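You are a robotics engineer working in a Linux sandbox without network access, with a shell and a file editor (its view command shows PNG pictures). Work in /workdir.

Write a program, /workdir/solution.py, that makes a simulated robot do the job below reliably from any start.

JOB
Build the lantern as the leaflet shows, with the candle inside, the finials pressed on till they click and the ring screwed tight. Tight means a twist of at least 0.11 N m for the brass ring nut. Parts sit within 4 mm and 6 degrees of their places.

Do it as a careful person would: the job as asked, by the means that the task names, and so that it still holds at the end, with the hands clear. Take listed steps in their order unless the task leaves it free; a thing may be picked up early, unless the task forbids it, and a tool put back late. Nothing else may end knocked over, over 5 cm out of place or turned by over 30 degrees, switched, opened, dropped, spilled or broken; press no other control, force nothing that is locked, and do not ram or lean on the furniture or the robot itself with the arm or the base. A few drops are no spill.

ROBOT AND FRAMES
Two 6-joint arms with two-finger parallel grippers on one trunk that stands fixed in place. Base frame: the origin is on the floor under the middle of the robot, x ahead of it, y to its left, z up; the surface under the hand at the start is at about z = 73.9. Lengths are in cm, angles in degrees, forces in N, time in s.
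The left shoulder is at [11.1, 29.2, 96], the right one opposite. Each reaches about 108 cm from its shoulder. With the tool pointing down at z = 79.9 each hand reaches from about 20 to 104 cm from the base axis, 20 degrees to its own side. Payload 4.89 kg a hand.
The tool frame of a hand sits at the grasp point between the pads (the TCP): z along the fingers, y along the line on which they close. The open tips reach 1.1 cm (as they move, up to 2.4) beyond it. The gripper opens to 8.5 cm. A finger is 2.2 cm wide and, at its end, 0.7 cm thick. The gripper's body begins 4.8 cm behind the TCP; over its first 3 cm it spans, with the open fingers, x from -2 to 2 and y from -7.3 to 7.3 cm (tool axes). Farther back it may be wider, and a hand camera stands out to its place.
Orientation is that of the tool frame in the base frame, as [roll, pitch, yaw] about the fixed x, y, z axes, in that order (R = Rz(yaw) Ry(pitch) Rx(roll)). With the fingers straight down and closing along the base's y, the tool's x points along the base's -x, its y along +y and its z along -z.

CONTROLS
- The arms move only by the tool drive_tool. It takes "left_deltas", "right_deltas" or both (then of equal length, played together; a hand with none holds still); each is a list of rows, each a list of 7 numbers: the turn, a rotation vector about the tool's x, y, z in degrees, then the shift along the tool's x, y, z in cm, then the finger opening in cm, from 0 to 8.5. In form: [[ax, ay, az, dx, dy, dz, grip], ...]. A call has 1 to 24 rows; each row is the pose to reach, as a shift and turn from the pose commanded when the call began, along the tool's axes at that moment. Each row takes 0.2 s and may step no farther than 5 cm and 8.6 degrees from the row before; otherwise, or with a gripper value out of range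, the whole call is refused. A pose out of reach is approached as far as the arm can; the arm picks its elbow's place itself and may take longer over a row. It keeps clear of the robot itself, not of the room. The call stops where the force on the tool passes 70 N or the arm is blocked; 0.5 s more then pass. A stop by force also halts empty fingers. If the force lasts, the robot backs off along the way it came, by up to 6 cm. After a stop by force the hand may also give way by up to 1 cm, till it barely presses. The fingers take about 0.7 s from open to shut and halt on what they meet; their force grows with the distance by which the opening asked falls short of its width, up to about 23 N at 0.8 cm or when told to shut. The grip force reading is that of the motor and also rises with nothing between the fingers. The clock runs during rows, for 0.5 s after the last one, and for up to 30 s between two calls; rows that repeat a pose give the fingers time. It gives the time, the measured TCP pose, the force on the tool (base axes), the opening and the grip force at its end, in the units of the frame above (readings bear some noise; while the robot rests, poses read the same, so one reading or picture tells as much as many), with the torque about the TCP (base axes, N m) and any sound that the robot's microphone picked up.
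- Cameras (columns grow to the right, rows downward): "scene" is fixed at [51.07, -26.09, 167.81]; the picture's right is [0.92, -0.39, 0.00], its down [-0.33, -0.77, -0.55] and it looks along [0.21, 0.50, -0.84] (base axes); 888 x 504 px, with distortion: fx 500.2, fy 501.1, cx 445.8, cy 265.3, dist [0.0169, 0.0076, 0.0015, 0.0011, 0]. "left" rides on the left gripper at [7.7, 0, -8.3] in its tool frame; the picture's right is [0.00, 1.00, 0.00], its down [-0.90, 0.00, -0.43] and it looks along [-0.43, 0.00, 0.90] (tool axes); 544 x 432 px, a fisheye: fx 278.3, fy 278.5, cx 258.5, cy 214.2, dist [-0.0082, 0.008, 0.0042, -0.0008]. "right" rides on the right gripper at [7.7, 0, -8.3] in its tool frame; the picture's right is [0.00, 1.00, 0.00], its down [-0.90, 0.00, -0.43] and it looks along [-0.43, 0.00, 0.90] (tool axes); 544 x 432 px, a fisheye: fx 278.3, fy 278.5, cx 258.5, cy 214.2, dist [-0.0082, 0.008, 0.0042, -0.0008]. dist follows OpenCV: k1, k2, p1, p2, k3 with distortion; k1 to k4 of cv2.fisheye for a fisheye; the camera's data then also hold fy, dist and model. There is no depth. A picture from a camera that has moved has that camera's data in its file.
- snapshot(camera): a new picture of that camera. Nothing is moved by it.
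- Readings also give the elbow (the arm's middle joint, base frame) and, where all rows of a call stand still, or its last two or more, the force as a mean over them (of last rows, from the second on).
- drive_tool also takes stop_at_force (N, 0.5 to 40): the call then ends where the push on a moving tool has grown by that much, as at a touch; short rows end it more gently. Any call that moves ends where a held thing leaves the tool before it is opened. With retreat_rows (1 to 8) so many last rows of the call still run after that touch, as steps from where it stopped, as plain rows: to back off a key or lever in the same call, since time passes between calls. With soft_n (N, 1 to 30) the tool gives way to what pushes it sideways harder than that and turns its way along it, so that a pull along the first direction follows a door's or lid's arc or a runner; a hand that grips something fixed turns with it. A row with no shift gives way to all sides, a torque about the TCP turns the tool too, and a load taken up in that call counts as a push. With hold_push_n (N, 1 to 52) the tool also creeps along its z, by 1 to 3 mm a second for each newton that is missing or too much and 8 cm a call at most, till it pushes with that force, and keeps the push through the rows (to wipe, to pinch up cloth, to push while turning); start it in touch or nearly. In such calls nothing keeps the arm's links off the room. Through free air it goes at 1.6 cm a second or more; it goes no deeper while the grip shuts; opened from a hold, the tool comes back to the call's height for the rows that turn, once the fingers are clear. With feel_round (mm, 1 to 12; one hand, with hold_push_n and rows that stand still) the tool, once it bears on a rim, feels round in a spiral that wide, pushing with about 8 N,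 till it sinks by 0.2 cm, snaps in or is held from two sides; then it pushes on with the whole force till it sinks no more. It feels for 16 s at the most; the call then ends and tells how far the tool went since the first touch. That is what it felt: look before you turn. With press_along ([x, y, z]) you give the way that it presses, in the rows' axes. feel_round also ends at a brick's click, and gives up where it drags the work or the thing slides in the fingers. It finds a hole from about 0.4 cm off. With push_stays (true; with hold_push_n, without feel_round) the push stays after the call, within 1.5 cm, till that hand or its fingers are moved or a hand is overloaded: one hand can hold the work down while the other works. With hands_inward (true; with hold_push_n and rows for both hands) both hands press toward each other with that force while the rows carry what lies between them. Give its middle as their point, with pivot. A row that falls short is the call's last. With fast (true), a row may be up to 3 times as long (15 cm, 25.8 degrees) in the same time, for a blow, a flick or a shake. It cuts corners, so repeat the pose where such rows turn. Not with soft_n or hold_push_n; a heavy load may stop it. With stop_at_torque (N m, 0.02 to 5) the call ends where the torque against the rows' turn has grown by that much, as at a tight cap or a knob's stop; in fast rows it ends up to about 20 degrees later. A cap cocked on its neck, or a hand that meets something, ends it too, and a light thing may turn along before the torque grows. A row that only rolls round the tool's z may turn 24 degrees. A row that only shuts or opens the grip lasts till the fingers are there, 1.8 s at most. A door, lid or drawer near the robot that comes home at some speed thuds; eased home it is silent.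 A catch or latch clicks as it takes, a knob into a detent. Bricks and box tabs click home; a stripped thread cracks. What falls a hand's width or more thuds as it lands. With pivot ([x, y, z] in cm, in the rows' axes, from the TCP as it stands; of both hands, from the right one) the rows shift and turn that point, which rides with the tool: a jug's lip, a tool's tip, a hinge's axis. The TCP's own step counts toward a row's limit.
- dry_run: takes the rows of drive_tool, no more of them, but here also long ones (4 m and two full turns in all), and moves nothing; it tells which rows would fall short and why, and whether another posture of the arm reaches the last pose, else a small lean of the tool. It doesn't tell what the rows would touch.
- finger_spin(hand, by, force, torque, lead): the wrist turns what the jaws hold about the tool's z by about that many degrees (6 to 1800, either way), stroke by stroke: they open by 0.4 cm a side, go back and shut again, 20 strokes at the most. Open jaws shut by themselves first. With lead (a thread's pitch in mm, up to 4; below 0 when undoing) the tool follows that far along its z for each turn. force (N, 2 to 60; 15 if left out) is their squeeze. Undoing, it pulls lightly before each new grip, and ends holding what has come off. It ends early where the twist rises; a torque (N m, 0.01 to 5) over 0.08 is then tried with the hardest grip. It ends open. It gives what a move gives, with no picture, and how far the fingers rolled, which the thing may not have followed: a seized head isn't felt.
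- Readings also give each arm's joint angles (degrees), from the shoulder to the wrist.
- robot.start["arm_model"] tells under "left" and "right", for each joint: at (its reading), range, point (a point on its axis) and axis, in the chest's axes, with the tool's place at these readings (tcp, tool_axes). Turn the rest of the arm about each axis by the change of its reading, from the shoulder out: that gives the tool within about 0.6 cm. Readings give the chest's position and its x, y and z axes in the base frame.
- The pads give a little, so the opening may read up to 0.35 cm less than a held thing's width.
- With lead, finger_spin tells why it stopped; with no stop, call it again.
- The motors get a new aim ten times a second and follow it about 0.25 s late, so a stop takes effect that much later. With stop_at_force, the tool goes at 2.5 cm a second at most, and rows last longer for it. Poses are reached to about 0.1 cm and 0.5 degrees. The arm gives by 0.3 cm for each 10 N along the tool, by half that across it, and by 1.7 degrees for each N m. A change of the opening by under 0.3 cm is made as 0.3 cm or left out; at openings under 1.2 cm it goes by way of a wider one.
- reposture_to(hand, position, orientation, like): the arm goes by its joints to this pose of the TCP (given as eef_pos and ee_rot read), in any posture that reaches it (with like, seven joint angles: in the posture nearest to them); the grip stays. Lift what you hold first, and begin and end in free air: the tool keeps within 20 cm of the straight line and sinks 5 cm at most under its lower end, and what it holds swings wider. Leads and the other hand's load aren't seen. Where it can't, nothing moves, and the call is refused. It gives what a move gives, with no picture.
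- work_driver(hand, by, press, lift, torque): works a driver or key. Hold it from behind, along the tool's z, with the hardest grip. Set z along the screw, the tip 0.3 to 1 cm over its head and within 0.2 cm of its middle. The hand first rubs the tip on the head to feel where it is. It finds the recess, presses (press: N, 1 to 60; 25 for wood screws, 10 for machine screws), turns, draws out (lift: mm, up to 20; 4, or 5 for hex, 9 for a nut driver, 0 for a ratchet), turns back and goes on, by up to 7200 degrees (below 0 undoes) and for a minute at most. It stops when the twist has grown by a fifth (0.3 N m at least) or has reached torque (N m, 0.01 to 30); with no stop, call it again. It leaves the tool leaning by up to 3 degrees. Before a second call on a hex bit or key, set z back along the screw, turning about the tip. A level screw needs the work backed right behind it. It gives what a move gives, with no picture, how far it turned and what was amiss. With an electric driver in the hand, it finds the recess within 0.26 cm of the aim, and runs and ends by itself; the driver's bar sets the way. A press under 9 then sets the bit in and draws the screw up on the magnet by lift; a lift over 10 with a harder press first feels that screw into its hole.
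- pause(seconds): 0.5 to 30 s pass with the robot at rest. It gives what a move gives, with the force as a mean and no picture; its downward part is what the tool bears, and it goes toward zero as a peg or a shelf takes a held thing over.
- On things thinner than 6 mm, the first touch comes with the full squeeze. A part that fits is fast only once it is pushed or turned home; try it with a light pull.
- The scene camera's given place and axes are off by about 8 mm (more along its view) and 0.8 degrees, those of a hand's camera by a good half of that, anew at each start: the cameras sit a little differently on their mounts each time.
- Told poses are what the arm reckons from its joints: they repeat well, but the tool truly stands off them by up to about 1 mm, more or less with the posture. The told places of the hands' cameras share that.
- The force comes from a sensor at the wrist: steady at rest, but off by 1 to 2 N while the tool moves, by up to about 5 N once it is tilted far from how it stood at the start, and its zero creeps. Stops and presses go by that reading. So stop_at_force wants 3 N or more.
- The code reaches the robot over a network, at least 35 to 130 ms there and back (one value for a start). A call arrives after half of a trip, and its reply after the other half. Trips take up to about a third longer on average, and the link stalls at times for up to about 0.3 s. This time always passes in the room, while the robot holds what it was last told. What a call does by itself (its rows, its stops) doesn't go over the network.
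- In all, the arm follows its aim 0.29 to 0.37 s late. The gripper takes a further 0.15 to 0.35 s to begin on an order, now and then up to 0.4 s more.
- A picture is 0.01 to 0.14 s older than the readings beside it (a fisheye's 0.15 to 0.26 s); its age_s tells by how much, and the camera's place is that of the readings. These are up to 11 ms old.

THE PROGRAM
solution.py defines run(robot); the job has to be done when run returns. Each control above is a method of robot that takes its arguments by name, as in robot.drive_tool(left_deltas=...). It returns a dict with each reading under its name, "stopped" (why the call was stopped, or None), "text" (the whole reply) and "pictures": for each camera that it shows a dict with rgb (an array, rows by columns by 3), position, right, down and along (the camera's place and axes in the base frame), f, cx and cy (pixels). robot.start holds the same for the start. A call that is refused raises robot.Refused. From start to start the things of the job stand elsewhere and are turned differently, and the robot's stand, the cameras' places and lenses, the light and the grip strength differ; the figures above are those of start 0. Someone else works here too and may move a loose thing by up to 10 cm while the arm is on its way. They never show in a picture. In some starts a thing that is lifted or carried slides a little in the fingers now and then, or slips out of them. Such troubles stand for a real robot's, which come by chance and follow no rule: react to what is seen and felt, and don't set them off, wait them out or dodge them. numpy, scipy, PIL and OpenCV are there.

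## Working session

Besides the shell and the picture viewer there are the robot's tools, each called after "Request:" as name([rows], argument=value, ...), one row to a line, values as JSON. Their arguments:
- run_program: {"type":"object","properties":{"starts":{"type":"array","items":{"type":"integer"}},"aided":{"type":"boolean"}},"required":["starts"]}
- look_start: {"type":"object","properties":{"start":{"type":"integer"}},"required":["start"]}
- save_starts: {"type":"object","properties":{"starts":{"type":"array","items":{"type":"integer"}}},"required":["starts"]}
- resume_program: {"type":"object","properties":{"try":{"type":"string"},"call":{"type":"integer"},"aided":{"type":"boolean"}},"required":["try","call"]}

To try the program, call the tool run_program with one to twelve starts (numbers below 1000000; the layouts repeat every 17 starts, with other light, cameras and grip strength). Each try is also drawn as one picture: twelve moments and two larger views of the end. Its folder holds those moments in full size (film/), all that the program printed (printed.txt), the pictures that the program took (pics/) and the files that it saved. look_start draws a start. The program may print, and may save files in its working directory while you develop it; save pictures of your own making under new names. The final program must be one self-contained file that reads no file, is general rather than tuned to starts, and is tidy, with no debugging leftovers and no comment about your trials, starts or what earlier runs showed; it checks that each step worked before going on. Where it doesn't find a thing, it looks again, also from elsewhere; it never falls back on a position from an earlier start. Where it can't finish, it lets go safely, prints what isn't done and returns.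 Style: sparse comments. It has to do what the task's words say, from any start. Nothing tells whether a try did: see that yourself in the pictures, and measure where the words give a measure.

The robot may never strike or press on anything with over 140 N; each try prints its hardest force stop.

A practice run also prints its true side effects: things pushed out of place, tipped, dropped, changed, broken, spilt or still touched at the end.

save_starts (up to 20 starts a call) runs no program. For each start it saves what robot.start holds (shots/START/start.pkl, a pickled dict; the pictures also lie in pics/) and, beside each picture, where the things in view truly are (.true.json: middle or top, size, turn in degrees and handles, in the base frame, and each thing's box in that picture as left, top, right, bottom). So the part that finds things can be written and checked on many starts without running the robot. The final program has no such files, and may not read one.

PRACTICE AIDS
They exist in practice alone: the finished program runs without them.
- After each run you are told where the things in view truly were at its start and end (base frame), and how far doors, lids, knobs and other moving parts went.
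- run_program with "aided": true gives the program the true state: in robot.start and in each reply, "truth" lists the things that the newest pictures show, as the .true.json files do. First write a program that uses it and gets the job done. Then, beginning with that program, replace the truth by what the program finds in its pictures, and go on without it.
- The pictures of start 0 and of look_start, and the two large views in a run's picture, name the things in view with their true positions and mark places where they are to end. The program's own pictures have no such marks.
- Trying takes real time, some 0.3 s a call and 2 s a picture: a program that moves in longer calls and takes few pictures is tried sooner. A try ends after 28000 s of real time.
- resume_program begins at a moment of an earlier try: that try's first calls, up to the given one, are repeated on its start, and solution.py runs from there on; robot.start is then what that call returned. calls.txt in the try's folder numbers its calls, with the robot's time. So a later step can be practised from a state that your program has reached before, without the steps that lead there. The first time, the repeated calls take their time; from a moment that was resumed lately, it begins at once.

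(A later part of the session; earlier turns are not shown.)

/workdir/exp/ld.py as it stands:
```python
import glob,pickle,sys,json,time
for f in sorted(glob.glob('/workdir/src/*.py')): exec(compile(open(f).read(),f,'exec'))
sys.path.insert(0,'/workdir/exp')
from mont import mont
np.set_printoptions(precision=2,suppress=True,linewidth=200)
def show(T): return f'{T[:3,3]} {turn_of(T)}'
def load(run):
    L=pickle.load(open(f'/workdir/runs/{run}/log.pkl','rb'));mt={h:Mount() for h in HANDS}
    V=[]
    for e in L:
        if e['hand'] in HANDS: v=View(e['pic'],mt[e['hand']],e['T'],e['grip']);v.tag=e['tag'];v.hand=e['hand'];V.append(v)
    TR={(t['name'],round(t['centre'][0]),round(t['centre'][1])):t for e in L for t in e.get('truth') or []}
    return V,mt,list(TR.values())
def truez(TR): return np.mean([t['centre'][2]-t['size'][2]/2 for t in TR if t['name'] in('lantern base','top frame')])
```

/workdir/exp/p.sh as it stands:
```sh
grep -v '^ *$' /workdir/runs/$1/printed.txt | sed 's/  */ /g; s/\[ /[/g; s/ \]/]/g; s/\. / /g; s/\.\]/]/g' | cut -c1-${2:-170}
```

```bash
cd /workdir && ls && cat src/i_build.py
```

```text
exp
pics
runs
shots
solution.py
src
src_036
src_038
src_040
src_046
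src_049
start0
v


# ---------------------------------------------------------------- building

BEARERS = {FRAME: POST, FINIAL: FRAME, ROOF: FRAME, RING: ROOF}
PECKS = [radius * np.array([np.cos(a), np.sin(a)]) for radius, count in ((0, 2), (0.13, 4), (0.26, 8))
         for a in (np.arange(count) / count + 0.25) * 2 * np.pi]
PECKS_ACROSS = [(0, side * y) for y in np.arange(0, 1, 0.15) for side in (1, -1)]
# A panel finds its grooves one corner after the other, then sways to shake itself in.
THREADING = [shift(x, y, z) @ turn(y=tilt) for x, y, z, tilt in (
    (0, 0, 1, 6), (-0.45, 0, 0.8, 6), (-0.45, 0, 0.4, 6), (-0.45, 0, 0, 6), (-0.45, 0, 0, 6), (0, 0, 0, 6),
    (0.45, 0, 0, 6), (0.45, 0, 0, 6), (0.45, 0, -0.4, 3), (0.45, 0, -0.8, 0), (0, 0, -1, 0), (0, 0.2, -1, 0),
    (0, 0.45, -1, 0), (0, 0.45, -1, 0), (0, 0.15, -1, 0), (0, -0.15, -1, 0), (0, -0.45, -1, 0), (0, -0.45, -1, 0),
    (0, 0, -1, 0), (0, 0, -1.5, 0))]
TIGHT = 0.21  # N m
PITCH = 1.2  # mm


class Builder(Scout):
    def __init__(self, robot):
        super().__init__(robot)
        self.origin = self.grasp = None
        self.fastened, self.pressed = [], []

    def check_group(self, view, group):
        """Measures the lantern or a rack with all that it holds."""
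        play, others = Play(group, [0.5, 0.5, 0.05, 0, 0, 3]), self.bench.near(group[0].centre, 20)
        if max(fit([view], [thing for thing in group if thing in others], [play], others, (8, 5, 3, 2))) < 0.5:
            raise Lost(f"the {group[0].kind.name} is not where it was")

    def check_place(self, view, part):
        """Measures a loose part from close by."""
        spot = Spot([view], part.centre, self.bench.near(part.centre, 15, part))
        racks = [group for group in self.bench.groups() if part in group[1:]]
        if racks:
            self.check_group(view, racks[0])
            fit([view], [part], [Play([part], [0.15, 0.15, 0, 0.5, 0.5, 4], part.pose)], spot.others)
            merit = 1
        else:
            place = shift(*part.centre[:2], self.bench.table.height)
            rivals = [pose for rest in range(3) for pose in resting(FINIAL, rest, place)] if part.kind is FINIAL else []
            guesses = [Thing(part.kind, pose) for pose in [part.pose] + rivals]
            merits = [spot.settle(guess) - 0.06 * (guess is not guesses[0]) - 0.08 * guess.upset for guess in guesses]
            merit, part.pose = max(merits), guesses[np.argmax(merits)].pose
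        if merit < 0.3 or spot.shows_gone(part):
            raise Lost(f"the {part.kind.name} is not where it was")

    def check_grip(self, view, hand):
        """Measures how the part sits in the fingers, where it may have slid."""
        move, tool = self.load[hand], self.tool(hand)
        part, downs = move.part, -np.array([self.grasp[2, :3], tool[2, :3]])
        as_taken, long = inv(self.grasp) @ self.origin, part.kind in RACKS.values()
        part.pose = tool @ as_taken
        others = self.bench.near(part.centre, 10, part)
        if part.kind is PANEL and len(ahead := part.ridges[apply(inv(tool), part.ridges)[:, 0] > 1.8]):
            view.mark(view.open_area, ahead[::3], 1)
            fit([view], [part], [Play([part], [0, 0.06, 0, 0.5, 0, 0.5], tool)], others, (4, 3))
        edges, centred = Edges(view, part, others), inv(tool) @ part.pose
        if long:
            edges.keep_moving(downs @ tool[:3, :3].T)

        def merit(slide):
            part.pose = tool @ shift(*slide @ downs) @ centred
            return support([edges]) - 0.1 * min(abs(slide).sum(), 1)

        steps = np.arange(-0.5, 2.8 if long else 1.5, 0.1)
        merit(max(np.array(list(itertools.product(steps, steps if angle(*downs) > 20 else [0]))), key=merit))
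        swivel = [5, 5, 5] if part.kind is FINIAL else [0.5, 1.0, 0.5]
        play = Play([part], [0.1, 0.06, 0.1] + swivel, tool @ shift(z=1.8))
        if fit([view], [part], [play], others, (3, 2, 2) if part.kind is POST else (6, 4, 3, 2))[0] < 0.1:
            raise Failed(f"the {part.kind.name} sits askew in the fingers")
        self.load[hand] = move._replace(grip=inv(part.pose) @ tool)

    def check_seat(self, view, seat):
        """Measures the lantern or rack and, by the parts that bear it, a seat in it."""
        x, y, _ = seat.pose[:3, 3]
        group = min(self.bench.groups(), key=lambda group: group[0].distance([x, y, group[0].centre[2]]))
        self.check_group(view, group + [seat])
        under = [part for part in group if norm((part.centre - seat.centre)[:2]) < 7]
        if bearers := [part for part in under if part.kind is BEARERS.get(seat.kind)]:
            play = Play(bearers + [seat], [0.07, 0.07, 0, 0, 0, 0.7])
            fit([view], bearers, [play], self.bench.near(seat.centre, 20), (3, 2))

    def feel_grip(self, view, hand, seat):
        """A picture leaves open how far off a held finial is; setting its rim on the pin tells."""
        move = self.load[hand]
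        sight, target = unit(move.part.centre - view.eye), seat @ move.grip @ shift(y=0.65)
        self.line(hand, shift(z=1.0) @ target, 1.0, rest=1)
        early = self.lower(hand, target, 0.7, 0.22, 4)
        if early > -0.6:
            slide = -early * np.r_[sight[:2] * sight[2] / (sight[2] ** 2 + 0.2), 1]
            self.load[hand] = move._replace(grip=move.grip @ shift(*-slide @ target[:3, :3]))

    def holds(self, hand):
        return hand in self.load and self.width(hand) > 0.3

    def rise(self, hand, height):
        """Goes straight up, gently at first, as far as the arm reaches."""
        poses = np.array([shift(z=z) @ self.tool(hand) for z in height * np.linspace(0, 1, 3 + int(height))[1:] ** 1.5])
        if len(poses := poses[np.isfinite(joints_for(hand, poses)[:, 0])]):
            self.drive(hand, poses)

    def lower(self, hand, target, depth, step, force):
        """Goes down toward a depth under the target till something bears; tells how far above the target that is."""
        self.line(hand, shift(z=-depth) @ target, step, stop_at_force=force)
        return self.tool(hand)[2, 3] - target[2, 3]

    def let_go(self, hand, opening, height=HOVER):
        self.jaws(hand, opening)
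        self.load.pop(hand, None)
        self.rise(hand, height)

    def pick(self, move):
        """Takes the part, unless it lies so differently that the move has to be planned anew."""
        hand, part, hold = move.hand, move.part, move.hold
        self.grip[hand] = hold.opening
        for _ in range(4):
            planned = part.pose @ move.grip
            self.go(hand, part.backed(planned, HOVER))
            self.check_place(self.snap(hand), part)
            grasp = part.pose @ move.grip
            distance, swing = gap(planned, grasp)
            if distance < 0.5 and swing < 5:
                break
            q = joints_for(hand, np.array([grasp, shift(z=HOVER) @ grasp]))
            if swing > 40 or self.bench.space(hand, part).room(q, hold.boxes).min() < 0:
                return False
        self.line(hand, part.backed(grasp, HOVER - 1))
        self.line(hand, grasp, 0.5, rest=1, stop_at_force=6)
        leeway = 0.2 + min(hold.width / 6, 0.35)
        if gap(self.tool(hand), grasp)[0] > 0.3 or abs(self.jaws(hand, 0) - hold.width) > leeway:
            self.let_go(hand, hold.opening)
            raise Failed(f"the fingers missed the {part.kind.name}")
        self.load[hand], self.origin, self.grasp = move, part.pose, grasp
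        self.rise(hand, HOVER)
        return True

    def put(self, move):
        hand, part, kind = move.hand, move.part, move.part.kind
        if move.seats and kind is RING:
            move = move._replace(goal=wound_back(hand, move.goal @ move.grip) @ inv(move.grip))
        self.go(hand, shift(z=kind.fit + 2.5 if move.seats else HOVER) @ move.goal @ move.grip)
        if not self.holds(hand):
            raise Dropped(f"the {kind.name} slipped out of the fingers")
        if move.seats:
            self.insert(move, kind.fit - kind.proud)
            part.pose = shift(z=-kind.proud) @ part.pose
            if kind is RING:
                self.screw(hand, part)
        elif any(gap(slot, move.goal)[0] < 1 for slot in self.bench.free_slots(kind, part)):
            self.insert(move, 2.0 if kind is PANEL else kind.fit)
        else:
            aloft = move.goal[2, 3] > self.bench.table.height + 1 and move.goal[2, 2] > 0.9
            drop = STANDING_DROP * (kind is RING and aloft)
            self.line(hand, shift(z=HOVER - 1.5) @ move.goal @ move.grip)
            self.lower(hand, move.goal @ move.grip, drop + 0.3, 0.3, 4)
            part.pose = shift(z=-drop) @ move.goal
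        self.let_go(hand, move.hold.opening, max(7, part.ridges[:, 2].max() + 3.5 - self.tool(hand)[2, 3]))
        if part.tilted and not part.level(self.bench.table):
            self.recover(move)
        if move.seats:
            if part not in self.fastened:
                self.confirm(hand, part)
            self.bench.built.append(part)
        if not part.tilted:
            self.find_grooves([])

    def insert(self, move, entry):
        """Lowers the held part into a seat, trying around it where the part catches."""
        hand, kind = move.hand, move.part.kind
        seat, (overshoot, lead_in) = Thing(kind, move.goal), (0.1, 0.12) if kind is FINIAL else (0.3, 0.45)
        for offset in PECKS_ACROSS if kind is PANEL and not move.seats else PECKS:
            view = self.snap(hand)
            self.check_grip(view, hand)
            self.check_seat(view, seat)
            if kind is FINIAL:
                self.feel_grip(view, hand, shift(z=entry) @ seat.pose)
            aim, grip = seat.pose @ shift(*offset), self.load[hand].grip
            threading = kind is PANEL and move.seats
            self.line(hand, aim @ shift(z=entry + 0.9 + threading) @ grip, 1.0, rest=1)
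            if threading and not self.thread(hand, aim @ shift(z=entry)):
                self.rise(hand, 2.5)
                continue
            short = self.lower(hand, aim @ grip, overshoot, 0.5 if threading else 0.22, 4)
            for force in (7, 10):
                if 0.2 < short < entry - lead_in:
                    short = self.lower(hand, aim @ grip, overshoot, 0.5, force)
            if short < np.clip(entry - 0.45, 0.25, 0.9):
                move.part.pose = aim
                return
            self.rise(hand, max(entry + 1.5 - short, 1))
        raise Failed(f"the {kind.name} does not go in")

    def thread(self, hand, mouth):
        """Starts the held panel in its grooves, leaning it the way that suits the arm; tells whether it went freely."""
        ways = [mouth @ T @ THREADING @ T @ self.load[hand].grip for T in HALVES]
        way = min(ways, key=lambda poses: np.minimum(strain(joints_for(hand, poses)), 20).sum())
        return not self.drive(hand, way, stop_at_force=4)

    def confirm(self, hand, part):
        """Sees that the part has stayed in its seat."""
        views, others = [self.snap(hand)], self.bench.near(part.centre, 10, part)
        if not seated(views, part, others):
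            views = self.circle(part.centre, 26, 3, upright=35)
            if not seated(views, part, others):
                raise Lost(f"the {part.kind.name} has not stayed in its seat")

    def roll(self, hand, degrees, step, **options):
        steps = np.linspace(0, degrees, 2 + int(abs(degrees) / step))
        return self.drive(hand, self.tool(hand) @ turns(2, np.r_[steps[1] / 3, steps[1:]]), **options)

    def screw(self, hand, ring):
        """Runs the held ring down its stud in half turns, pressing so that the lantern stays put."""
        start, slack = self.tool(hand), self.read(hand, "torque")[2]

        def rolled():
            return (turn_of(inv(start) @ self.tool(hand))[2] + 20) % 360 - 20

        def gets_tight():
            self.roll(hand, 2, 1, rest=2, hold_push_n=14)
            return self.read(hand, "torque")[2] - slack > TIGHT

        for strokes in range(50):
            if rolled() > 175:
                regrip = placed(start @ turn(z=rolled() - 180), np.r_[start[:2, 3], self.tool(hand)[2, 3]])
                self.jaws(hand, 5.0)
                self.roll(hand, -180, 22)
                self.line(hand, regrip)
                slack = self.read(hand, "torque")[2]
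                if abs(self.jaws(hand, 0) - self.load[hand].hold.width) > 0.3:
                    raise Lost("the ring has come off its stud")
            elif self.roll(hand, 180 - rolled(), 9, hold_push_n=10, stop_at_torque=0.07):
                if any(gets_tight() for _ in range(25)):
                    break
        else:
            raise Failed("the ring does not get tight")
        if strokes < 8:
            self.call("finger_spin", hand=hand, by=-1080, lead=-PITCH)
            raise Failed("the ring went on askew")
        self.roll(hand, -4, 1, hold_push_n=3)  # back to the middle of the roof's play
        ring.pose = ring.pose @ turn(z=-rolled())
        self.fastened.append(ring)

    def touch(self, part, points, depth):
        """Sets a finger's end on one of these points of a part; gives the hand and how far above the point it stops."""
        ways, end = leanings((0, 8, 16), 30, 15), [0, 0.35, fingertip(0)]
        poses = np.vstack([aimed(ways, end, point) for point in apply(part.pose, points)])
        options, lean = [], angle(poses[:, :3, 2], -UP)
        for hand in HANDS:
            q, above = joints_for(hand, poses), joints_for(hand, shift(z=3) @ poses)
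            cost = effort(above, self.joints(hand)) + strain(above) + lean + 3 * (hand in self.parked)
            best = self.bench.space(hand, part).best(q, cost, fingers(0, 0).boxes)
            options += [(cost[k], hand, k) for k in itertools.islice(best, 1)]
        if not options:
            raise Failed(f"the {part.kind.name} can't be reached from above")
        _, hand, best = min(options)
        self.grip[hand], self.heard, aim = 0, "", Thing(part.kind, poses[best])
        self.go(hand, shift(z=3) @ aim.pose)
        self.check_seat(self.snap(hand), aim)
        self.line(hand, shift(z=1.5) @ aim.pose)
        return hand, self.lower(hand, aim.pose, depth, 0.2, 5)

    def feel_height(self):
        """Touches the base, since the pictures can't quite tell a higher table from cameras that sit lower."""
        bench = self.bench
        hand, level = self.touch(bench.base, four([0, 4.1, 2.4]), 0.9)
        error = apply(self.tool(hand), fingers(0, 0).corners)[:, 2].min() - bench.table.height - 2.4
        self.rise(hand, 3)
        if abs(level) < 0.7:
            for thing in (bench.table, *bench.things):
                thing.pose = shift(z=error) @ thing.pose
            for mount in self.mounts.values():
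                mount.pose = shift(*error * LENS_BACK) @ mount.pose

    def press(self, finial):
        """Pushes a finial home with the end of a finger."""
        hand, level = self.touch(finial, [[0, 0, 2.7]], 0.4)
        home = self.tool(hand)[2, 3] - level - 0.15
        for force in (15, 26, 38, 50) if level < 0.75 else ():
            if "snap" not in self.heard:
                self.drive(hand, [self.tool(hand)], rest=5, hold_push_n=force)
        borne = abs(self.tool(hand)[2, 3] - home) < 0.25
        self.rise(hand, 3)
        if "snap" not in self.heard and not (borne and finial in self.pressed):
            self.pressed.append(finial)
            raise Failed("a finial did not click")
        self.fastened.append(finial)

    def transfer(self, move):
        if np.isinf(move.cost):
            raise Failed(f"no grip reaches the {move.part.kind.name}")
        place = move.part.centre
        try:
            if self.pick(move):
                self.put(move)
        except Failed as trouble:
            print(f"Setback: {trouble}.")
            self.bench.shunned.append(move)
            if self.load or not isinstance(trouble, Blocked):
                self.recover(move)
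            gone = all(norm(part.centre - place) > 1 for part in self.bench.all(move.part.kind))
            if gone and isinstance(trouble, (Lost, Dropped)):
                self.bench.shunned.pop()  # the grip was not to blame

    def recover(self, move):
        """Frees the hand and looks at what has changed."""
        hand, bench = move.hand, self.bench
        if self.holds(hand):
            with contextlib.suppress(Dropped):
                self.put_back(hand)
        place = move.part.centre
        if hand in self.load:
            place = self.tool(hand)[:3, 3]
            self.let_go(hand, move.hold.opening, 8)
        views = self.circle(np.r_[place[:2], bench.table.height + 2], 36, 4, upright=24)
        if move.part is not bench.base:
            bench.strike(move.part)
        track(bench, views)
        self.search(views, [move.part.kind, bench.step()])

    def put_back(self, hand):
        move = self.load[hand]
        self.rise(hand, 3)
        grip = move.grip if self.bench.free_slots(move.part.kind) else inv(self.origin) @ self.grasp
        self.put(move._replace(goal=self.origin, grip=grip, seats=False))

    def free_hands(self):
        for hand in HANDS:
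            if self.holds(hand):
                with contextlib.suppress(Failed):
                    self.put_back(hand)
            if self.holds(hand):
                with contextlib.suppress(Failed):
                    self.lower(hand, self.tool(hand), self.tool(hand)[2, 3] - self.bench.table.height, 0.4, 4)
            if hand in self.load:
                self.let_go(hand, self.load[hand].hold.opening, 8)

    def undone(self):
        tasks = [f"{len(self.bench.seats(kind))} x {kind.name} to place" for kind in STEPS if self.bench.seats(kind)]
        return tasks + [f"a {part.kind.name} to fasten" for part in self.unfastened()]

    def unfastened(self):
        return [part for part in self.bench.built if part.kind.proud and part not in self.fastened]

    def advance(self, site):
        """Does the next thing that is left to do."""
        bench = self.bench
        if self.unfastened():
            self.press(self.unfastened()[0])
        elif not bench.built and (move := bench.next_clearing(site)):
            self.transfer(move)
        else:
            self.transfer(bench.next_move(bench.step()))

    def inspect(self):
        """The parts of the finished lantern that don't look right."""
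        top = [part for part in self.bench.built if part.kind in BEARERS]
        views = self.circle(top[0].centre, 28, 3, upright=35)
        return [f"the {part.kind.name} to set right" for part in top if not seated(views, part, self.bench.built)]

    def build(self):
        self.survey()
        site, patience, take_stock = self.bench.base.pose, 130, self.feel_height
        while self.undone() and patience > 0:
            patience -= 1
            try:
                if take_stock:
                    take_stock()
                    site, take_stock = site if self.bench.built else self.bench.best_site(), None
                else:
                    self.advance(site)
            except (Failed, ValueError) as trouble:
                print(f"Setback: {trouble}.")
                patience, take_stock = patience - 15, self.review
                self.free_hands()
        return self.undone() or self.inspect()

    def withdraw(self):
        with contextlib.suppress(Failed):
            self.free_hands()
        for hand in HANDS:
            with contextlib.suppress(Failed):
                self.park(hand)


def seated(views, part, others):
    probe = Thing(part.kind, part.pose)
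    merit, = fit(views, [probe], [Play([probe], [0.15, 0.15, 0.15, 1, 1, 3])], others, (5, 3, 2))
    distance, swing = gap(probe.pose, part.pose)
    return merit > 0.4 and distance < 0.45 and swing < 8


def wound_back(hand, tool):
    """The tool rolled back so far that the wrist has more than a half turn ahead."""
    rolls = tool @ turns(2, np.arange(0.0, 360, 5))
    q = joints_for(hand, rolls)[:, 5]
    return rolls[np.nanargmin(abs(q * np.sign(np.nanmedian(np.diff(q))) + 110))]


def run(robot):
    with contextlib.ExitStack() as at_end:
        try:
            builder = Builder(robot)
            at_end.callback(builder.withdraw)
            left = builder.build()
        except (Failed, ValueError) as trouble:
            left = [f"the lantern to build and check ({trouble})"]
    print(f"Not done: {', '.join(left)}." if left else "The lantern is built.")
```

```bash
cd /workdir && cat exp/m.sh exp/mk.sh; ls runs | tail -15; tail -60 runs/049_start228/printed.txt | cut -c1-260
```

```text
# run, move number(s) (1-based), max lines
sh /workdir/exp/p.sh $1 ${4:-120} | awk -v n=" $2 " '/^MOVE/{c++} index(n," "c" ")' | grep -v " rate " | sed 's/at_forc/f/; s/ M-\?0\.[0-9]*//; s/d\[[-0-9.]* [-0-9.]* \([-0-9.]*\)\]/d\1/; s/ F\[.*\] w[0-9.]* *//; s/ STOP/!/; s/^ *c[0-9]* / ~/' | tr '\n' '|' | sed 's/| lantern/ L/g; s/| ~/ /g; s/| felt/ felt/g; s/| place/ place/g' | tr '|' '\n' | head -${3:-30}
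cd /workdir; (cat src/*.py; echo; echo "AID=${1:-0}"; cat exp/dev.py $2) > solution.py; python -c "import solution"
048_start205
048_start209
048_start215
049_start221
049_start222
049_start223
049_start224
049_start225
049_start226
049_start227
049_start228
049_start229
049_start230
049_start231
049_start232
   c410 at_forc4 STOP d[ 0.01 -0.06  0.74] z98.87 F[ 1. -1. -1.] M-0.02 w0.56 
  #87  grip [ 0.01 -0.   -0.09][0.1 0.  0. ] [0.65]
  lantern [0.07 0.02 0.04] 0.1 0.94 0.26
   c414 at_forc4 STOP d[-0.08 -0.07  0.81] z98.88 F[-0. -0. -1.] M0.01 w0.56 
  #88  grip [-0.02  0.03  0.29][-0.2 -0.1 -0. ] [0.66]
  lantern [0.06 0.03 0.01] 0.2 0.96 0.26
   c418 at_forc4 STOP d[-0.01 -0.03  1.28] z99.66 F[-0. -0. -0.] M0.0 w0.56 
  #89  grip [ 0.03 -0.03 -0.29][0.1 0.2 0. ] [0.68]
  lantern [0.03 0.03 0.03] 0.1 0.97 0.15
   c422 at_forc4 STOP d[-0.03 -0.1   1.48] z99.60 F[ 1. -1.  0.] M-0.01 w0.56 
  #90  grip [-0.01  0.   -0.2 ][-0.  -0.1 -0. ] [0.67]
  lantern [ 0.02 -0.01  0.01] 0.1 0.97 0.19
   c426 at_forc4 STOP d[-0.01 -0.1   1.63] z99.55 F[ 0. -1.  0.] M-0.02 w0.56 
Setback: the ring nut does not go in.
   c429   d[0.32 0.03 1.38] z83.83 F[ 2.  2. 26.] M0.04 w0.56 pop
Setback: the left arm did not get there: stopped in row 2 (left hand): the force on the tool passed its limit at 72 N (the readings are from after the stop); the commanded pose is now the measured one.
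   c434 at_forc4 STOP d[0.42 0.04 6.04] z83.19 F[-2.  0.  6.] M0.01 w0.56 
  fallen ring nut [70.6 15.  75.1] [-0.61  0.69  0.38] 0.49 104
  fallen ring nut [71.  13.9 75.7] [-0.59  0.36  0.72] 0.51 104
SEARCHED 945.9 104 missing []
Setback: no ring nut is found that can be brought to its place.
  fallen ring nut [70.3 14.4 75.3] [-0.6  -0.56  0.58] 0.53 117
  fallen ring nut [69.9 14.7 75.7] [-0.59 -0.34  0.73] 0.52 117
SEARCHED 1009.9 117 missing []

MOVE t1009.9 c494 ring nut left cost 9.3 lean 2/56 [70. 14. 75.]->[71. 12. 74.] relay
  #117Setback: the ring nut is not where it was.
  fallen ring nut [71.8 15.8 75.1] [-0.81  0.38  0.44] 0.45 127
  fallen ring nut [70.3 15.8 75.2] [-0.11  0.36 -0.93] 0.53 127
SEARCHED 1059.1 127 missing []

MOVE t1059.1 c516 ring nut right cost 18.5 lean 64/9 [70. 16. 75.]->[73. 11. 74.] relay
  #127Setback: the ring nut is not where it was.
  ident roof [70.5 15.3 76.1] 1.0 0.94
  fallen ring nut [70.5 15.2 81. ] [-0.01 -0.02  1.  ] 0.44 137
  ident ring nut [72.3 24.  75.3] 1.0 0.6
  fallen ring nut [ 68.5 -15.3  78.3] [ 0.14  0.07 -0.99] 0.18 150
SEARCHED 1198.6 155 missing ['ring nut']

MOVE t1198.6 c578 roof left cost 3.9 lean 0/0 [71. 15. 76.]->[ 71. -10.  87.] 
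  #155Setback: the roof is not where it was.
  ident roof [67.3 15.2 76.1] 1.0 0.94
SEARCHED 1217.1 160 missing ['ring nut']

MOVE t1217.1 c589 roof left cost 3.9 lean 0/0 [67. 15. 76.]->[ 71. -10.  87.] 
  #160  place [ 0.04 -0.    0.  ] 0.1 [0.58]
  #161  grip [-0.01  0.03 -0.08][ 0.2  0.1 -0.1] [0.6]
  lantern [-0.05  0.07 -0.01] 0.2 0.95 0.68
  #162  seated True [0.73] [-0.01 -0.08 -0.19] 0.3
Setback: no ring nut is found that can be brought to its place.
SEARCHED 1358.1 189 missing ['ring nut']
Setback: no ring nut is found that can be brought to its place.
SEARCHED 1491.1 220 missing ['ring nut']
Setback: no ring nut is found that can be brought to its place.
SEARCHED 1576.8 241 missing ['ring nut']
Setback: no ring nut is found that can be brought to its place.
FINISHED ['1 x ring nut to place'] 1576.8
Not done: 1 x ring nut to place.
END cpu 208
                                                                                                                                                                                                                                                                    
```

```bash
cd /workdir && grep -n "^MOVE" runs/049_start228/printed.txt | cut -c1-160; awk '/^MOVE/{c++} c>=17 && c<=22' runs/049_start228/printed.txt | cut -c1-200 | head -90; ls runs/049_start228 runs/049_start228/pics | head -30
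```

```text
10:MOVE t106.1 c51 top frame left cost 4.6 lean 0/0 [ 69. -13.  74.]->[70. 33. 73.] relay
14:MOVE t164.6 c63 base left cost 4.0 lean 0/0 [88. 10. 74.]->[ 71. -10.  73.] relay
18:MOVE t188.6 c74 candle left cost 4.0 lean 0/0 [74. 19. 76.]->[ 71. -10.  74.] 
25:MOVE t214.0 c87 post left cost 3.5 lean 0/0 [90. 37. 81.]->[75. -5. 74.] 
32:MOVE t240.1 c100 post left cost 3.6 lean 0/0 [90. 26. 81.]->[ 75. -14.  74.] 
39:MOVE t266.6 c114 post left cost 3.5 lean 0/0 [90. 31. 81.]->[66. -5. 74.] 
46:MOVE t295.3 c128 post left cost 3.5 lean 0/0 [91. 43. 81.]->[ 66. -14.  74.] 
52:MOVE t323.0 c142 panel right cost 3.8 lean 0/0 [ 87. -14.  79.]->[ 75. -10.  76.] 
61:MOVE t362.7 c160 panel right cost 3.8 lean 0/0 [ 84. -28.  79.]->[71. -5. 75.] 
68:MOVE t393.8 c174 panel right cost 3.8 lean 0/0 [ 85. -23.  79.]->[ 71. -14.  75.] 
75:MOVE t422.8 c188 panel right cost 3.5 lean 0/0 [ 86. -19.  79.]->[66. -9. 75.] 
82:MOVE t453.3 c202 top frame left cost 4.6 lean 0/0 [70. 33. 74.]->[ 71. -10.  87.] 
89:MOVE t481.4 c216 finial left cost 8.6 lean 42/72 [67.  8. 74.]->[75. -5. 88.] 
102:MOVE t531.9 c240 finial left cost 9.5 lean 42/72 [83. 32. 74.]->[ 75. -14.  88.] 
113:MOVE t578.0 c263 finial left cost 13.2 lean 22/23 [90. 52. 74.]->[71. 12. 74.] relay
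117:MOVE t606.5 c274 finial right cost 8.0 lean 41/72 [69. 13. 74.]->[66. -5. 88.] 
129:MOVE t655.2 c298 finial left cost 16.6 lean 48/48 [106.  33.  74.]->[70. 13. 74.] relay
133:MOVE t690.1 c311 finial left cost 8.5 lean 41/72 [69. 13. 74.]->[ 66. -14.  88.] 
145:MOVE t737.0 c335 roof right cost 3.9 lean 0/0 [ 73. -29.  76.]->[71. -9. 87.] 
151:MOVE t767.4 c350 ring nut left cost 10.1 lean 36/65 [82. 38. 74.]->[71. 12. 74.] relay
155:MOVE t797.6 c363 ring nut left cost 3.5 lean 0/0 [71. 12. 75.]->[71. -9. 93.] 
211:MOVE t1009.9 c494 ring nut left cost 9.3 lean 2/56 [70. 14. 75.]->[71. 12. 74.] relay
217:MOVE t1059.1 c516 ring nut right cost 18.5 lean 64/9 [70. 16. 75.]->[73. 11. 74.] relay
225:MOVE t1198.6 c578 roof left cost 3.9 lean 0/0 [71. 15. 76.]->[ 71. -10.  87.] 
230:MOVE t1217.1 c589 roof left cost 3.9 lean 0/0 [67. 15. 76.]->[ 71. -10.  87.] 
MOVE t655.2 c298 finial left cost 16.6 lean 48/48 [106.  33.  74.]->[70. 13. 74.] relay
  #66  place [-0.12 -0.04  0.  ] 1.5 [0.5]
   c309 at_forc4 STOP d[ 0.07 -0.02  0.23] z75.61 F[ 1. -3.  2.] M-0.12 w2.21 

MOVE t690.1 c311 finial left cost 8.5 lean 41/72 [69. 13. 74.]->[ 66. -14.  88.] 
  #67  place [-0.03 -0.08 -0.  ] 5.8 [0.59]
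  #68  place [ 0.04 -0.   -0.  ] 0.0 [0.58]
  #69  grip [-0.01  0.02  0.03][-0.6 -0.5 -0.3] [0.93]
  lantern [-0.06  0.08 -0.01] 0.3 0.86 0.82
   c324 at_forc4 STOP d[0.02 0.   0.81] z90.18 F[-0.  1. -2.] M-0.17 w2.07 
  felt [ 0.06  0.   -0.11]
  #70  seated True [0.96] [-0.01 -0.04  0.05] 0.1
  #71  lantern [0.06 0.01 0.08] 0.0 0.91 0.91
   c333 at_forc5 STOP d[0.03 0.   0.47] z92.89 F[0. 0. 1.] M-0.01 w0.0 
   c334 push_n15  d[-0.04  0.01 -0.2 ] z92.69 F[-1.  0. 15.] M-0.01 w0.0 snap

MOVE t737.0 c335 roof right cost 3.9 lean 0/0 [ 73. -29.  76.]->[71. -9. 87.] 
  #72  place [0.03 0.01 0.  ] 0.2 [0.72]
  #73  grip [0.02 0.03 0.12][ 0.2 -0.4  0.1] [0.66]
  lantern [0.11 0.01 0.  ] 0.2 0.94 0.72
  #74  seated True [0.86] [-0.06 -0.   -0.16] 0.2

MOVE t767.4 c350 ring nut left cost 10.1 lean 36/65 [82. 38. 74.]->[71. 12. 74.] relay
  #75  place [ 0.06 -0.07 -0.  ] 0.3 [0.52]
   c361 at_forc4 STOP d[ 0.01 -0.02  1.58] z75.08 F[ 0. -3.  1.] M-0.24 w2.27 

MOVE t797.6 c363 ring nut left cost 3.5 lean 0/0 [71. 12. 75.]->[71. -9. 93.] 
  #76  place [ 0.14 -0.03 -0.  ] 3.3 [0.66]
  #77  grip [ 0. -0.  1.][ 0. -0.  0.] [0.51]
  lantern [-0.19  0.03  0.03] 0.2 0.96 0.84
   c374 at_forc4 STOP d[0.03 0.03 1.26] z99.38 F[ 1. -0.  0.] M-0.01 w0.56 
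  #78  grip [0.02 0.   0.01][-0.   0.2 -0. ] [0.73]
  lantern [-0.01 -0.03 -0.02] 0.0 0.95 0.79
   c378 at_forc4 STOP d[-0.01 -0.01  1.26] z99.37 F[1. 0. 0.] M0.0 w0.56 
  #79  grip [ 0.   -0.01  0.  ][0.1 0.  0. ] [0.67]
  lantern [-0.02  0.   -0.01] 0.0 0.93 0.79
   c382 at_forc4 STOP d[-0.04 -0.03  1.23] z99.34 F[0. 1. 1.] M-0.01 w0.56 
  #80  grip [-0.01  0.03 -0.01][-0.1 -0.1  0. ] [0.62]
  lantern [0.   0.02 0.01] 0.0 0.95 0.81
   c386 at_forc4 STOP d[-0.02  0.01  1.26] z99.37 F[1. 1. 0.] M0.0 w0.56 
  #81  grip [-0.01 -0.03 -0.  ][ 0.1 -0.  -0. ] [0.73]
  lantern [ 0.02 -0.08  0.  ] 0.0 0.96 0.8
   c390 at_forc4 STOP d[ 0.   -0.01  1.24] z99.35 F[0. 0. 0.] M0.0 w0.56 
  #82  grip [ 0.01 -0.    0.01][ 0.  0. -0.] [0.63]
  lantern [ 0.01  0.04 -0.01] 0.0 0.93 0.77
   c394 at_forc4 STOP d[-0.03  0.01  1.25] z99.36 F[ 1.  0. -1.] M0.0 w0.56 
  #83  grip [-0.01  0.    0.09][-0.  -0.1  0. ] [0.65]
  lantern [-0.01 -0.    0.03] 0.1 0.96 0.81
   c398 at_forc4 STOP d[ 0.05 -0.04  1.16] z99.38 F[ 1. -1.  1.] M-0.01 w0.56 
  #84  grip [-0.02  0.01 -0.01][-0.  -0.1  0. ] [0.61]
  lantern [-0.02  0.02 -0.01] 0.1 0.93 0.81
   c402 at_forc4 STOP d[-0.07  0.06  1.15] z99.35 F[ 1.  0. -0.] M0.0 w0.56 
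  #85  grip [ 0.04 -0.   -0.08][ 0.   0.2 -0. ] [0.65]
  lantern [ 0.   -0.   -0.02] 0.0 0.95 0.77
   c406 at_forc4 STOP d[-0.01 -0.05  0.76] z98.87 F[2. 0. 0.] M0.0 w0.56 
  #86  grip [-0.02  0.   -0.01][-0.1 -0.1 -0. ] [0.67]
  lantern [ 0.01 -0.02  0.03] 0.1 0.92 0.28
   c410 at_forc4 STOP d[ 0.01 -0.06  0.74] z98.87 F[ 1. -1. -1.] M-0.02 w0.56 
  #87  grip [ 0.01 -0.   -0.09][0.1 0.  0. ] [0.65]
  lantern [0.07 0.02 0.04] 0.1 0.94 0.26
   c414 at_forc4 STOP d[-0.08 -0.07  0.81] z98.88 F[-0. -0. -1.] M0.01 w0.56 
  #88  grip [-0.02  0.03  0.29][-0.2 -0.1 -0. ] [0.66]
  lantern [0.06 0.03 0.01] 0.2 0.96 0.26
   c418 at_forc4 STOP d[-0.01 -0.03  1.28] z99.66 F[-0. -0. -0.] M0.0 w0.56 
  #89  grip [ 0.03 -0.03 -0.29][0.1 0.2 0. ] [0.68]
  lantern [0.03 0.03 0.03] 0.1 0.97 0.15
   c422 at_forc4 STOP d[-0.03 -0.1   1.48] z99.60 F[ 1. -1.  0.] M-0.01 w0.56 
  #90  grip [-0.01  0.   -0.2 ][-0.  -0.1 -0. ] [0.67]
  lantern [ 0.02 -0.01  0.01] 0.1 0.97 0.19
   c426 at_forc4 STOP d[-0.01 -0.1   1.63] z99.55 F[ 0. -1.  0.] M-0.02 w0.56 
Setback: the ring nut does not go in.
   c429   d[0.32 0.03 1.38] z83.83 F[ 2.  2. 26.] M0.04 w0.56 pop
Setback: the left arm did not get there: stopped in row 2 (left hand): the force on the tool passed its limit at 72 N (the readings are from after the stop); the commanded pose is now the measured one
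   c434 at_forc4 STOP d[0.42 0.04 6.04] z83.19 F[-2.  0.  6.] M0.01 w0.56 
  fallen ring nut [70.6 15.  75.1] [-0.61  0.69  0.38] 0.49 104
  fallen ring nut [71.  13.9 75.7] [-0.59  0.36  0.72] 0.51 104
SEARCHED 945.9 104 missing []
Setback: no ring nut is found that can be brought to its place.
  fallen ring nut [70.3 14.4 75.3] [-0.6  -0.56  0.58] 0.53 117
  fallen ring nut [69.9 14.7 75.7] [-0.59 -0.34  0.73] 0.52 117
SEARCHED 1009.9 117 missing []

MOVE t1009.9 c494 ring nut left cost 9.3 lean 2/56 [70. 14. 75.]->[71. 12. 74.] relay
  #117Setback: the ring nut is not where it was.
  fallen ring nut [71.8 15.8 75.1] [-0.81  0.38  0.44] 0.45 127
  fallen ring nut [70.3 15.8 75.2] [-0.11  0.36 -0.93] 0.53 127
SEARCHED 1059.1 127 missing []

runs/049_start228:
calls.txt
film
film.png
log.pkl
pics
printed.txt
solution.py

runs/049_start228/pics:
000_left.json
000_left.png
000_right.json
000_right.png
000_scene.json
000_scene.png
003_right.json
003_right.png
006_right.json
006_right.png
008_right.json
008_right.png
011_right.json
011_right.png
015_left.json
015_left.png
017_left.json
017_left.png
020_left.json
020_left.png
```

```bash
cd /workdir && cat exp/dev.py; cat exp/v.py
```

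```text
import pickle, time, traceback, sys
LOG=[];TRUTH={}
np.set_printoptions(precision=2,suppress=True,linewidth=200)
def _sh(T): return f'{T[:3,3]}{turn_of(T).round(1)}'
def _wrap(cls,name,after=None,before=None):
    old=getattr(cls,name)
    def new(s,*a,**k):
        c=before(s,*a,**k) if before else None
        r=old(s,*a,**k)
        if after: after(s,r,c,*a,**k)
        return r
    setattr(cls,name,new)
def _state(s): return dict(things=[(t.kind.name,t.pose.copy(),t in s.bench.built) for t in s.bench.things],table=(s.bench.table.pose.copy(),s.bench.table.half),mt={h:(m.pose.copy(),m.tint) for h,m in s.mounts.items()},load={h:(s.bench.things.index(m.part),m.grip) for h,m in s.load.items() if m.part in s.bench.things})
class _Robot:
    def __init__(s,r): s.r=r;s.n=0;s.start=r.start;s.Refused=r.Refused;s.truth=None
    def __getattr__(s,k):
        def f(**kw):
            r=getattr(s.r,k)(**kw);s.n+=1
            if k=='snapshot':
                s.truth=r.get('truth')
                for t in s.truth or []: TRUTH[t['name'],round(t['centre'][0]/2),round(t['centre'][1]/2)]=t
            return r
        return f
def _snap(s,v,c,hand):
    tag=sys._getframe(2).f_code.co_name;p=dict(v.picture);p['rgb']=cv2.imencode('.png',p['rgb'])[1]
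    LOG.append(dict(tag=tag,hand=hand,pic=p,T=v.tool,grip=v.opening,truth=s.robot.truth,call=s.robot.n,**_state(s)))
    if tag!='look': print(f'  #{len(LOG)-1}',end='')
_wrap(Scout,'snap',_snap)
def _drive(s,r,c,hand,poses,rest=0,**k):
    if k and (r or k.get('stop_at_force') not in(4,6)) or s.reply.get('heard'): print(f"   c{s.robot.n} {','.join(x[5:12]+str(v) for x,v in k.items())} {'STOP' if r else ''} d{s.tool(hand)[:3,3]-poses[-1][:3,3]} z{s.tool(hand)[2,3]:.2f} F{s.read(hand,'wrist_force').round(0)} M{s.read(hand,'torque')[2]} w{s.width(hand)} {s.reply.get('heard','')}")
_wrap(Arms,'drive',_drive)
_wrap(Builder,'pick',lambda s,r,c,m:r or print('  replan'),lambda s,m:print(f"\nMOVE t{s.reply['time_s']} c{s.robot.n} {m.part.kind.name} {m.hand} cost {m.cost:.1f} lean {angle((m.part.pose@m.grip)[:3,2],-UP):.0f}/{angle((m.goal@m.grip)[:3,2],-UP):.0f} {m.part.centre.round()}->{m.goal[:3,3].round()} {'' if m.seats else 'relay'}"))
_fit=fit;MER=[];FITS=[]
def fit(*a,**k): r=_fit(*a,**k);MER.append(np.round(r,2));FITS.append(a[1]);return r
_wrap(Builder,'check_place',lambda s,r,c,v,p:print('  place',p.centre-c[0],gap(p.pose,c[1])[1].round(1),MER[-1]),lambda s,v,p:(p.centre,p.pose))
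_wrap(Builder,'check_grip',lambda s,r,c,v,h:print('  grip',_sh(shift(z=-1.8)@inv(s.load[h].grip)@c@shift(z=1.8)),MER[-1]),lambda s,v,h:s.load[h].grip)
_wrap(Builder,'check_seat',lambda s,r,c,v,g:print('  lantern',g.pose[:3,3]-c[0][:3,3],gap(g.pose,c[0])[1].round(1),max(MER[c[1]]),MER[-1].min()),lambda s,v,g:(g.pose,len(MER)))
def _aid(s,r,c):
    for p in s.bench.all(POST):
        x=[t for t in TRUTH.values() if t['name']=='grooved post' and norm(t['centre']-p.centre)<2]
        if x: p.pose=p.pose@QUARTERS[round(wrap(x[0]['yaw']-bearing(p.pose[:3,0]))/90)%4]
_seated=seated
def seated(v,p,o):
    r=_seated(v,p,o);q=FITS[-1][0].pose;print('  seated',r,MER[-1],q[:3,3]-p.pose[:3,3],gap(q,p.pose)[1].round(1));return r
_wrap(Scout,'search',lambda s,r,c,*a,**k:print('SEARCHED',s.reply['time_s'],len(LOG),'missing',[k.name for k in s.bench.missing()]))
_wrap(Bench,'rehearse',lambda s,r,c,site:print('site',site[:2,3].round(),round(r)))
_wrap(Spot,'rate',lambda s,r,c,t,*a:r>.5 and len(s.views)>1 and t.kind not in(POST,PANEL) and print('  rate',t.kind.name,t.centre.round(1),t.pose[:3,2],round(r,2)))
_wrap(Spot,'identify',lambda s,r,c,*a:r[0]>.55 and len(LOG)>22 and r[1].kind is not FINIAL and print('  ident',r[1].kind.name,r[1].centre.round(1),r[1].pose[2,2].round(1),round(r[0],2)))
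_run=run
def run(robot):
    if 'truth' in robot.start: pass
    try: _run(_Robot(robot))
    except Exception: traceback.print_exc(file=sys.stdout)
    print('END cpu',round(time.process_time()))
    pickle.dump(LOG,open('log.pkl','wb'));print(' '*3000)
_wrap(Builder,'feel_grip',lambda s,r,c,v,h,g:print('  felt',s.tool(h)[:3,:3]@(inv(s.load[h].grip)@c)[:3,3]),lambda s,v,h,g:s.load[h].grip)
_wrap(Builder,'build',lambda s,r,c:print('FINISHED',r[:1],s.reply['time_s']))
_wrap(Traces,'best',lambda s,r,c,p:print('  fallen',r[1].kind.name,r[1].centre.round(1),r[1].pose[:3,2],round(r[0],2),len(LOG)))
exec(open('/workdir/exp/plot.py').read())
# run, indices, scale, columns, [kind name to crop on, radius px]
L=log(sys.argv[1]);idx=list(eval(sys.argv[2]));sc=float(sys.argv[3]);ims=[]
for i,v in zip(idx,views(L,idx)):
    crop=None
    if len(sys.argv)>5: crop=(apply(v.tool,[0,0,float(sys.argv[5])]),int(sys.argv[6]))
    ims.append(over(v,[],sc,label=f"{i} {L[i]['tag']}",crop=crop))
mont(ims,'v/a.png',int(sys.argv[4]))
```

```bash
cd /workdir && cat exp/plot.py; for r in runs/049_start22[1-7]; do grep -A6 "ring nut.*\]->\[.* 9[0-9]\.\]" $r/printed.txt | cut -c1-130 | head -5; done; python exp/v.py 049_start228 "76,77,78,86,88,90" 1 3
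```

```text
exec(open('/workdir/exp/ld.py').read())
KINDS={k.name:k for k in (BASE,LEAFLET,*RACKS,*STEPS)}
def world(s):
    F=pickle.load(open('/workdir/exp/found.pkl','rb'))[s]
    t=Table.__new__(Table);t.doubt=0;t.pose,t.half=F['table']
    return t,[Thing(KINDS[n],P) for n,P in F['things']]
def draw(t,things,label='',S=3.2,extra=()):
    im=np.full((int(105*S),int(200*S),3),255,np.uint8)
    px=lambda p:np.c_[(90-p[:,1])*S,(135-p[:,0])*S]
    cv2.fillConvexPoly(im,cv2.convexHull(px(apply(t.pose,block(*t.half,0))).astype(np.int32)),(190,210,240))
    col=dict(dark=(90,40,20),pale=(220,170,60),white=(255,255,255),brass=(255,0,0),oak=(150,120,80))
    for a in sorted(things,key=lambda a:a.centre[2]):
        im[paint(im.shape[:2],a,px)>0]=col[a.kind.colour]
    for a in extra: cv2.polylines(im,[cv2.convexHull(px(apply(a.pose,a.kind.shape.corners)).astype(np.int32))],True,(0,160,0),1)
    for y in(-42,42): cv2.circle(im,tuple(px(np.array([[6,y]]))[0].astype(int)),int(87*S),(0,0,0),1)
    cv2.putText(im,str(label),(5,15),0,.5,(0,0,0));return im
if __name__=='__main__' and sys.argv[0].endswith('plot.py'):
    mont([draw(*world(s),s) for s in pickle.load(open('exp/found.pkl','rb'))],'v/a.png',4)
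def log(run): return pickle.load(open(f'/workdir/runs/{run}/log.pkl','rb'))
def state(e):
    t=Table.__new__(Table);t.doubt=0;t.pose,t.half=e['table'];th=[Thing(KINDS[n],P.copy()) for n,P,_ in e['things']]
    b=Bench(t,th,Bench(t,[]).home);b.built=[a for a,x in zip(th,e['things']) if x[2]];return b
def views(L,idx):
    mt={}
    for h,(P,tint) in L[-1]['mt'].items(): mt[h]=Mount();mt[h].pose,mt[h].tint=P,tint
    out=[]
    for i in idx:
        e=L[i];p=dict(e['pic']);p['rgb']=cv2.imdecode(p['rgb'],1);out.append(View(p,mt[e['hand']],e['T'],e['grip']))
    return out
def over(v,things=(),sc=1.,others=(),label='',crop=None):
    im=cv2.resize(v.picture['rgb'],None,fx=sc,fy=sc,interpolation=cv2.INTER_CUBIC if sc>1 else cv2.INTER_AREA)
    for t in things:
        for p in (v.project(apply(t.pose,Edges(v,t,others).points))+.5)*sc: cv2.circle(im,tuple(p.astype(int)),int(sc>1.5),(0,255,0),-1)
    if crop is not None:
        c=(v.project(crop[0])*sc).astype(int);r=crop[1];im=np.pad(im,((r,r),(r,r),(0,0)));c=np.clip(c,0,[im.shape[1]-2*r,im.shape[0]-2*r]);im=im[c[1]:c[1]+2*r,c[0]:c[0]+2*r].copy()
    cv2.putText(im,str(label),(4,14),0,.5,(255,255,0));return im
MOVE t865.9 c367 ring nut left cost 3.5 lean 0/0 [74. -8. 77.]->[71. 19. 94.] 
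  #76  place [ 0.03  0.09 -0.  ] 1.6 [0.67]
  #77  grip [-0.03 -0.    0.29][ 0.  -0.1  0. ] [0.85]
  lantern [ 0.    0.04 -0.01] 0.1 0.94 0.72
   c379 push_n10,at_torq0.07  d[ 0.04 -0.04 -0.47] z98.27 F[-1. -2. 10.] M0.03 w0.55 
MOVE t881.1 c405 ring nut right cost 3.5 lean 0/0 [ 72. -17.  77.]->[ 65. -85.  95.] 
  #89  place [-0.02 -0.08 -0.  ] 2.2 [0.61]
  #90  grip [-0.04 -0.02  0.29][ 0.1 -0.2  0. ] [0.95]
  lantern [-0.02 -0.02  0.01] 0.3 0.93 0.76
   c416 push_n10,at_torq0.07  d[-0.08 -0.09 -0.58] z98.54 F[-2. -1.  8.] M0.03 w0.55 
MOVE t811.7 c358 ring nut right cost 3.5 lean 0/0 [ 62. -20.  76.]->[80. -3. 93.] 
  #75  place [ 0.14  0.08 -0.  ] 1.7 [0.54]
  #76  grip [-0.01  0.01  0.21][-0.  -0.1 -0. ] [0.9]
  lantern [-0.06  0.13  0.  ] 0.1 0.98 0.78
   c371 push_n10,at_torq0.07  d[ 0.09 -0.08 -0.45] z97.22 F[-0. -3. 10.] M0.03 w0.57 
MOVE t1382.0 c675 ring nut left cost 3.5 lean 0/0 [ 69. -19.  76.]->[72.  3. 94.] 
  #172  place [-0.14 -0.27 -0.  ] 0.5 [0.47]
  #173  grip [-0.02 -0.01  0.3 ][ 0.  -0.1 -0. ] [0.96]
  lantern [ 0.07 -0.14 -0.02] 0.2 0.94 0.78
   c689 push_n10,at_torq0.07  d[-0.01 -0.12 -0.54] z97.93 F[-1. -3. 10.] M0.01 w0.56 
MOVE t1037.4 c463 ring nut right cost 3.5 lean 0/0 [ 68. -14.  76.]->[70.  8. 93.] 
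  #104  place [ 0.08  0.34 -0.  ] 1.3 [0.63]
  #105  grip [0.   0.01 0.21][-0. -0. -0.] [0.83]
  lantern [ 0.01  0.03 -0.05] 0.1 0.97 0.77
   c476 push_n10,at_torq0.07  d[ 0.07 -0.04 -0.4 ] z97.05 F[ 1. -2. 11.] M0.03 w0.56 
MOVE t816.1 c372 ring nut right cost 3.5 lean 0/0 [73.  8. 77.]->[ 75. -15.  95.] 
  #76  place [ 0.1 -0.1 -0. ] 0.8 [0.68]
  #77  grip [-0.02  0.03  0.2 ][-0.1 -0.1 -0. ] [0.95]
  lantern [-0.15 -0.06 -0.04] 0.0 0.94 0.84
   c385 push_n10,at_torq0.07  d[ 0.1  -0.17 -0.47] z98.67 F[ 2. -3.  9.] M0.03 w0.55 
MOVE t812.1 c359 ring nut right cost 3.5 lean 0/0 [72. 15. 76.]->[78. -7. 93.] 
  #74  place [ 0.3  -0.08 -0.  ] 0.2 [0.74]
  #75  grip [-0.    0.03  0.3 ][-0.1  0.   0. ] [0.96]
  lantern [ 0.01 -0.08 -0.02] 0.0 0.96 0.83
   c372 push_n10,at_torq0.07  d[ 0.03 -0.08 -0.5 ] z97.30 F[-2. -2. 10.] M0.02 w0.56 
```

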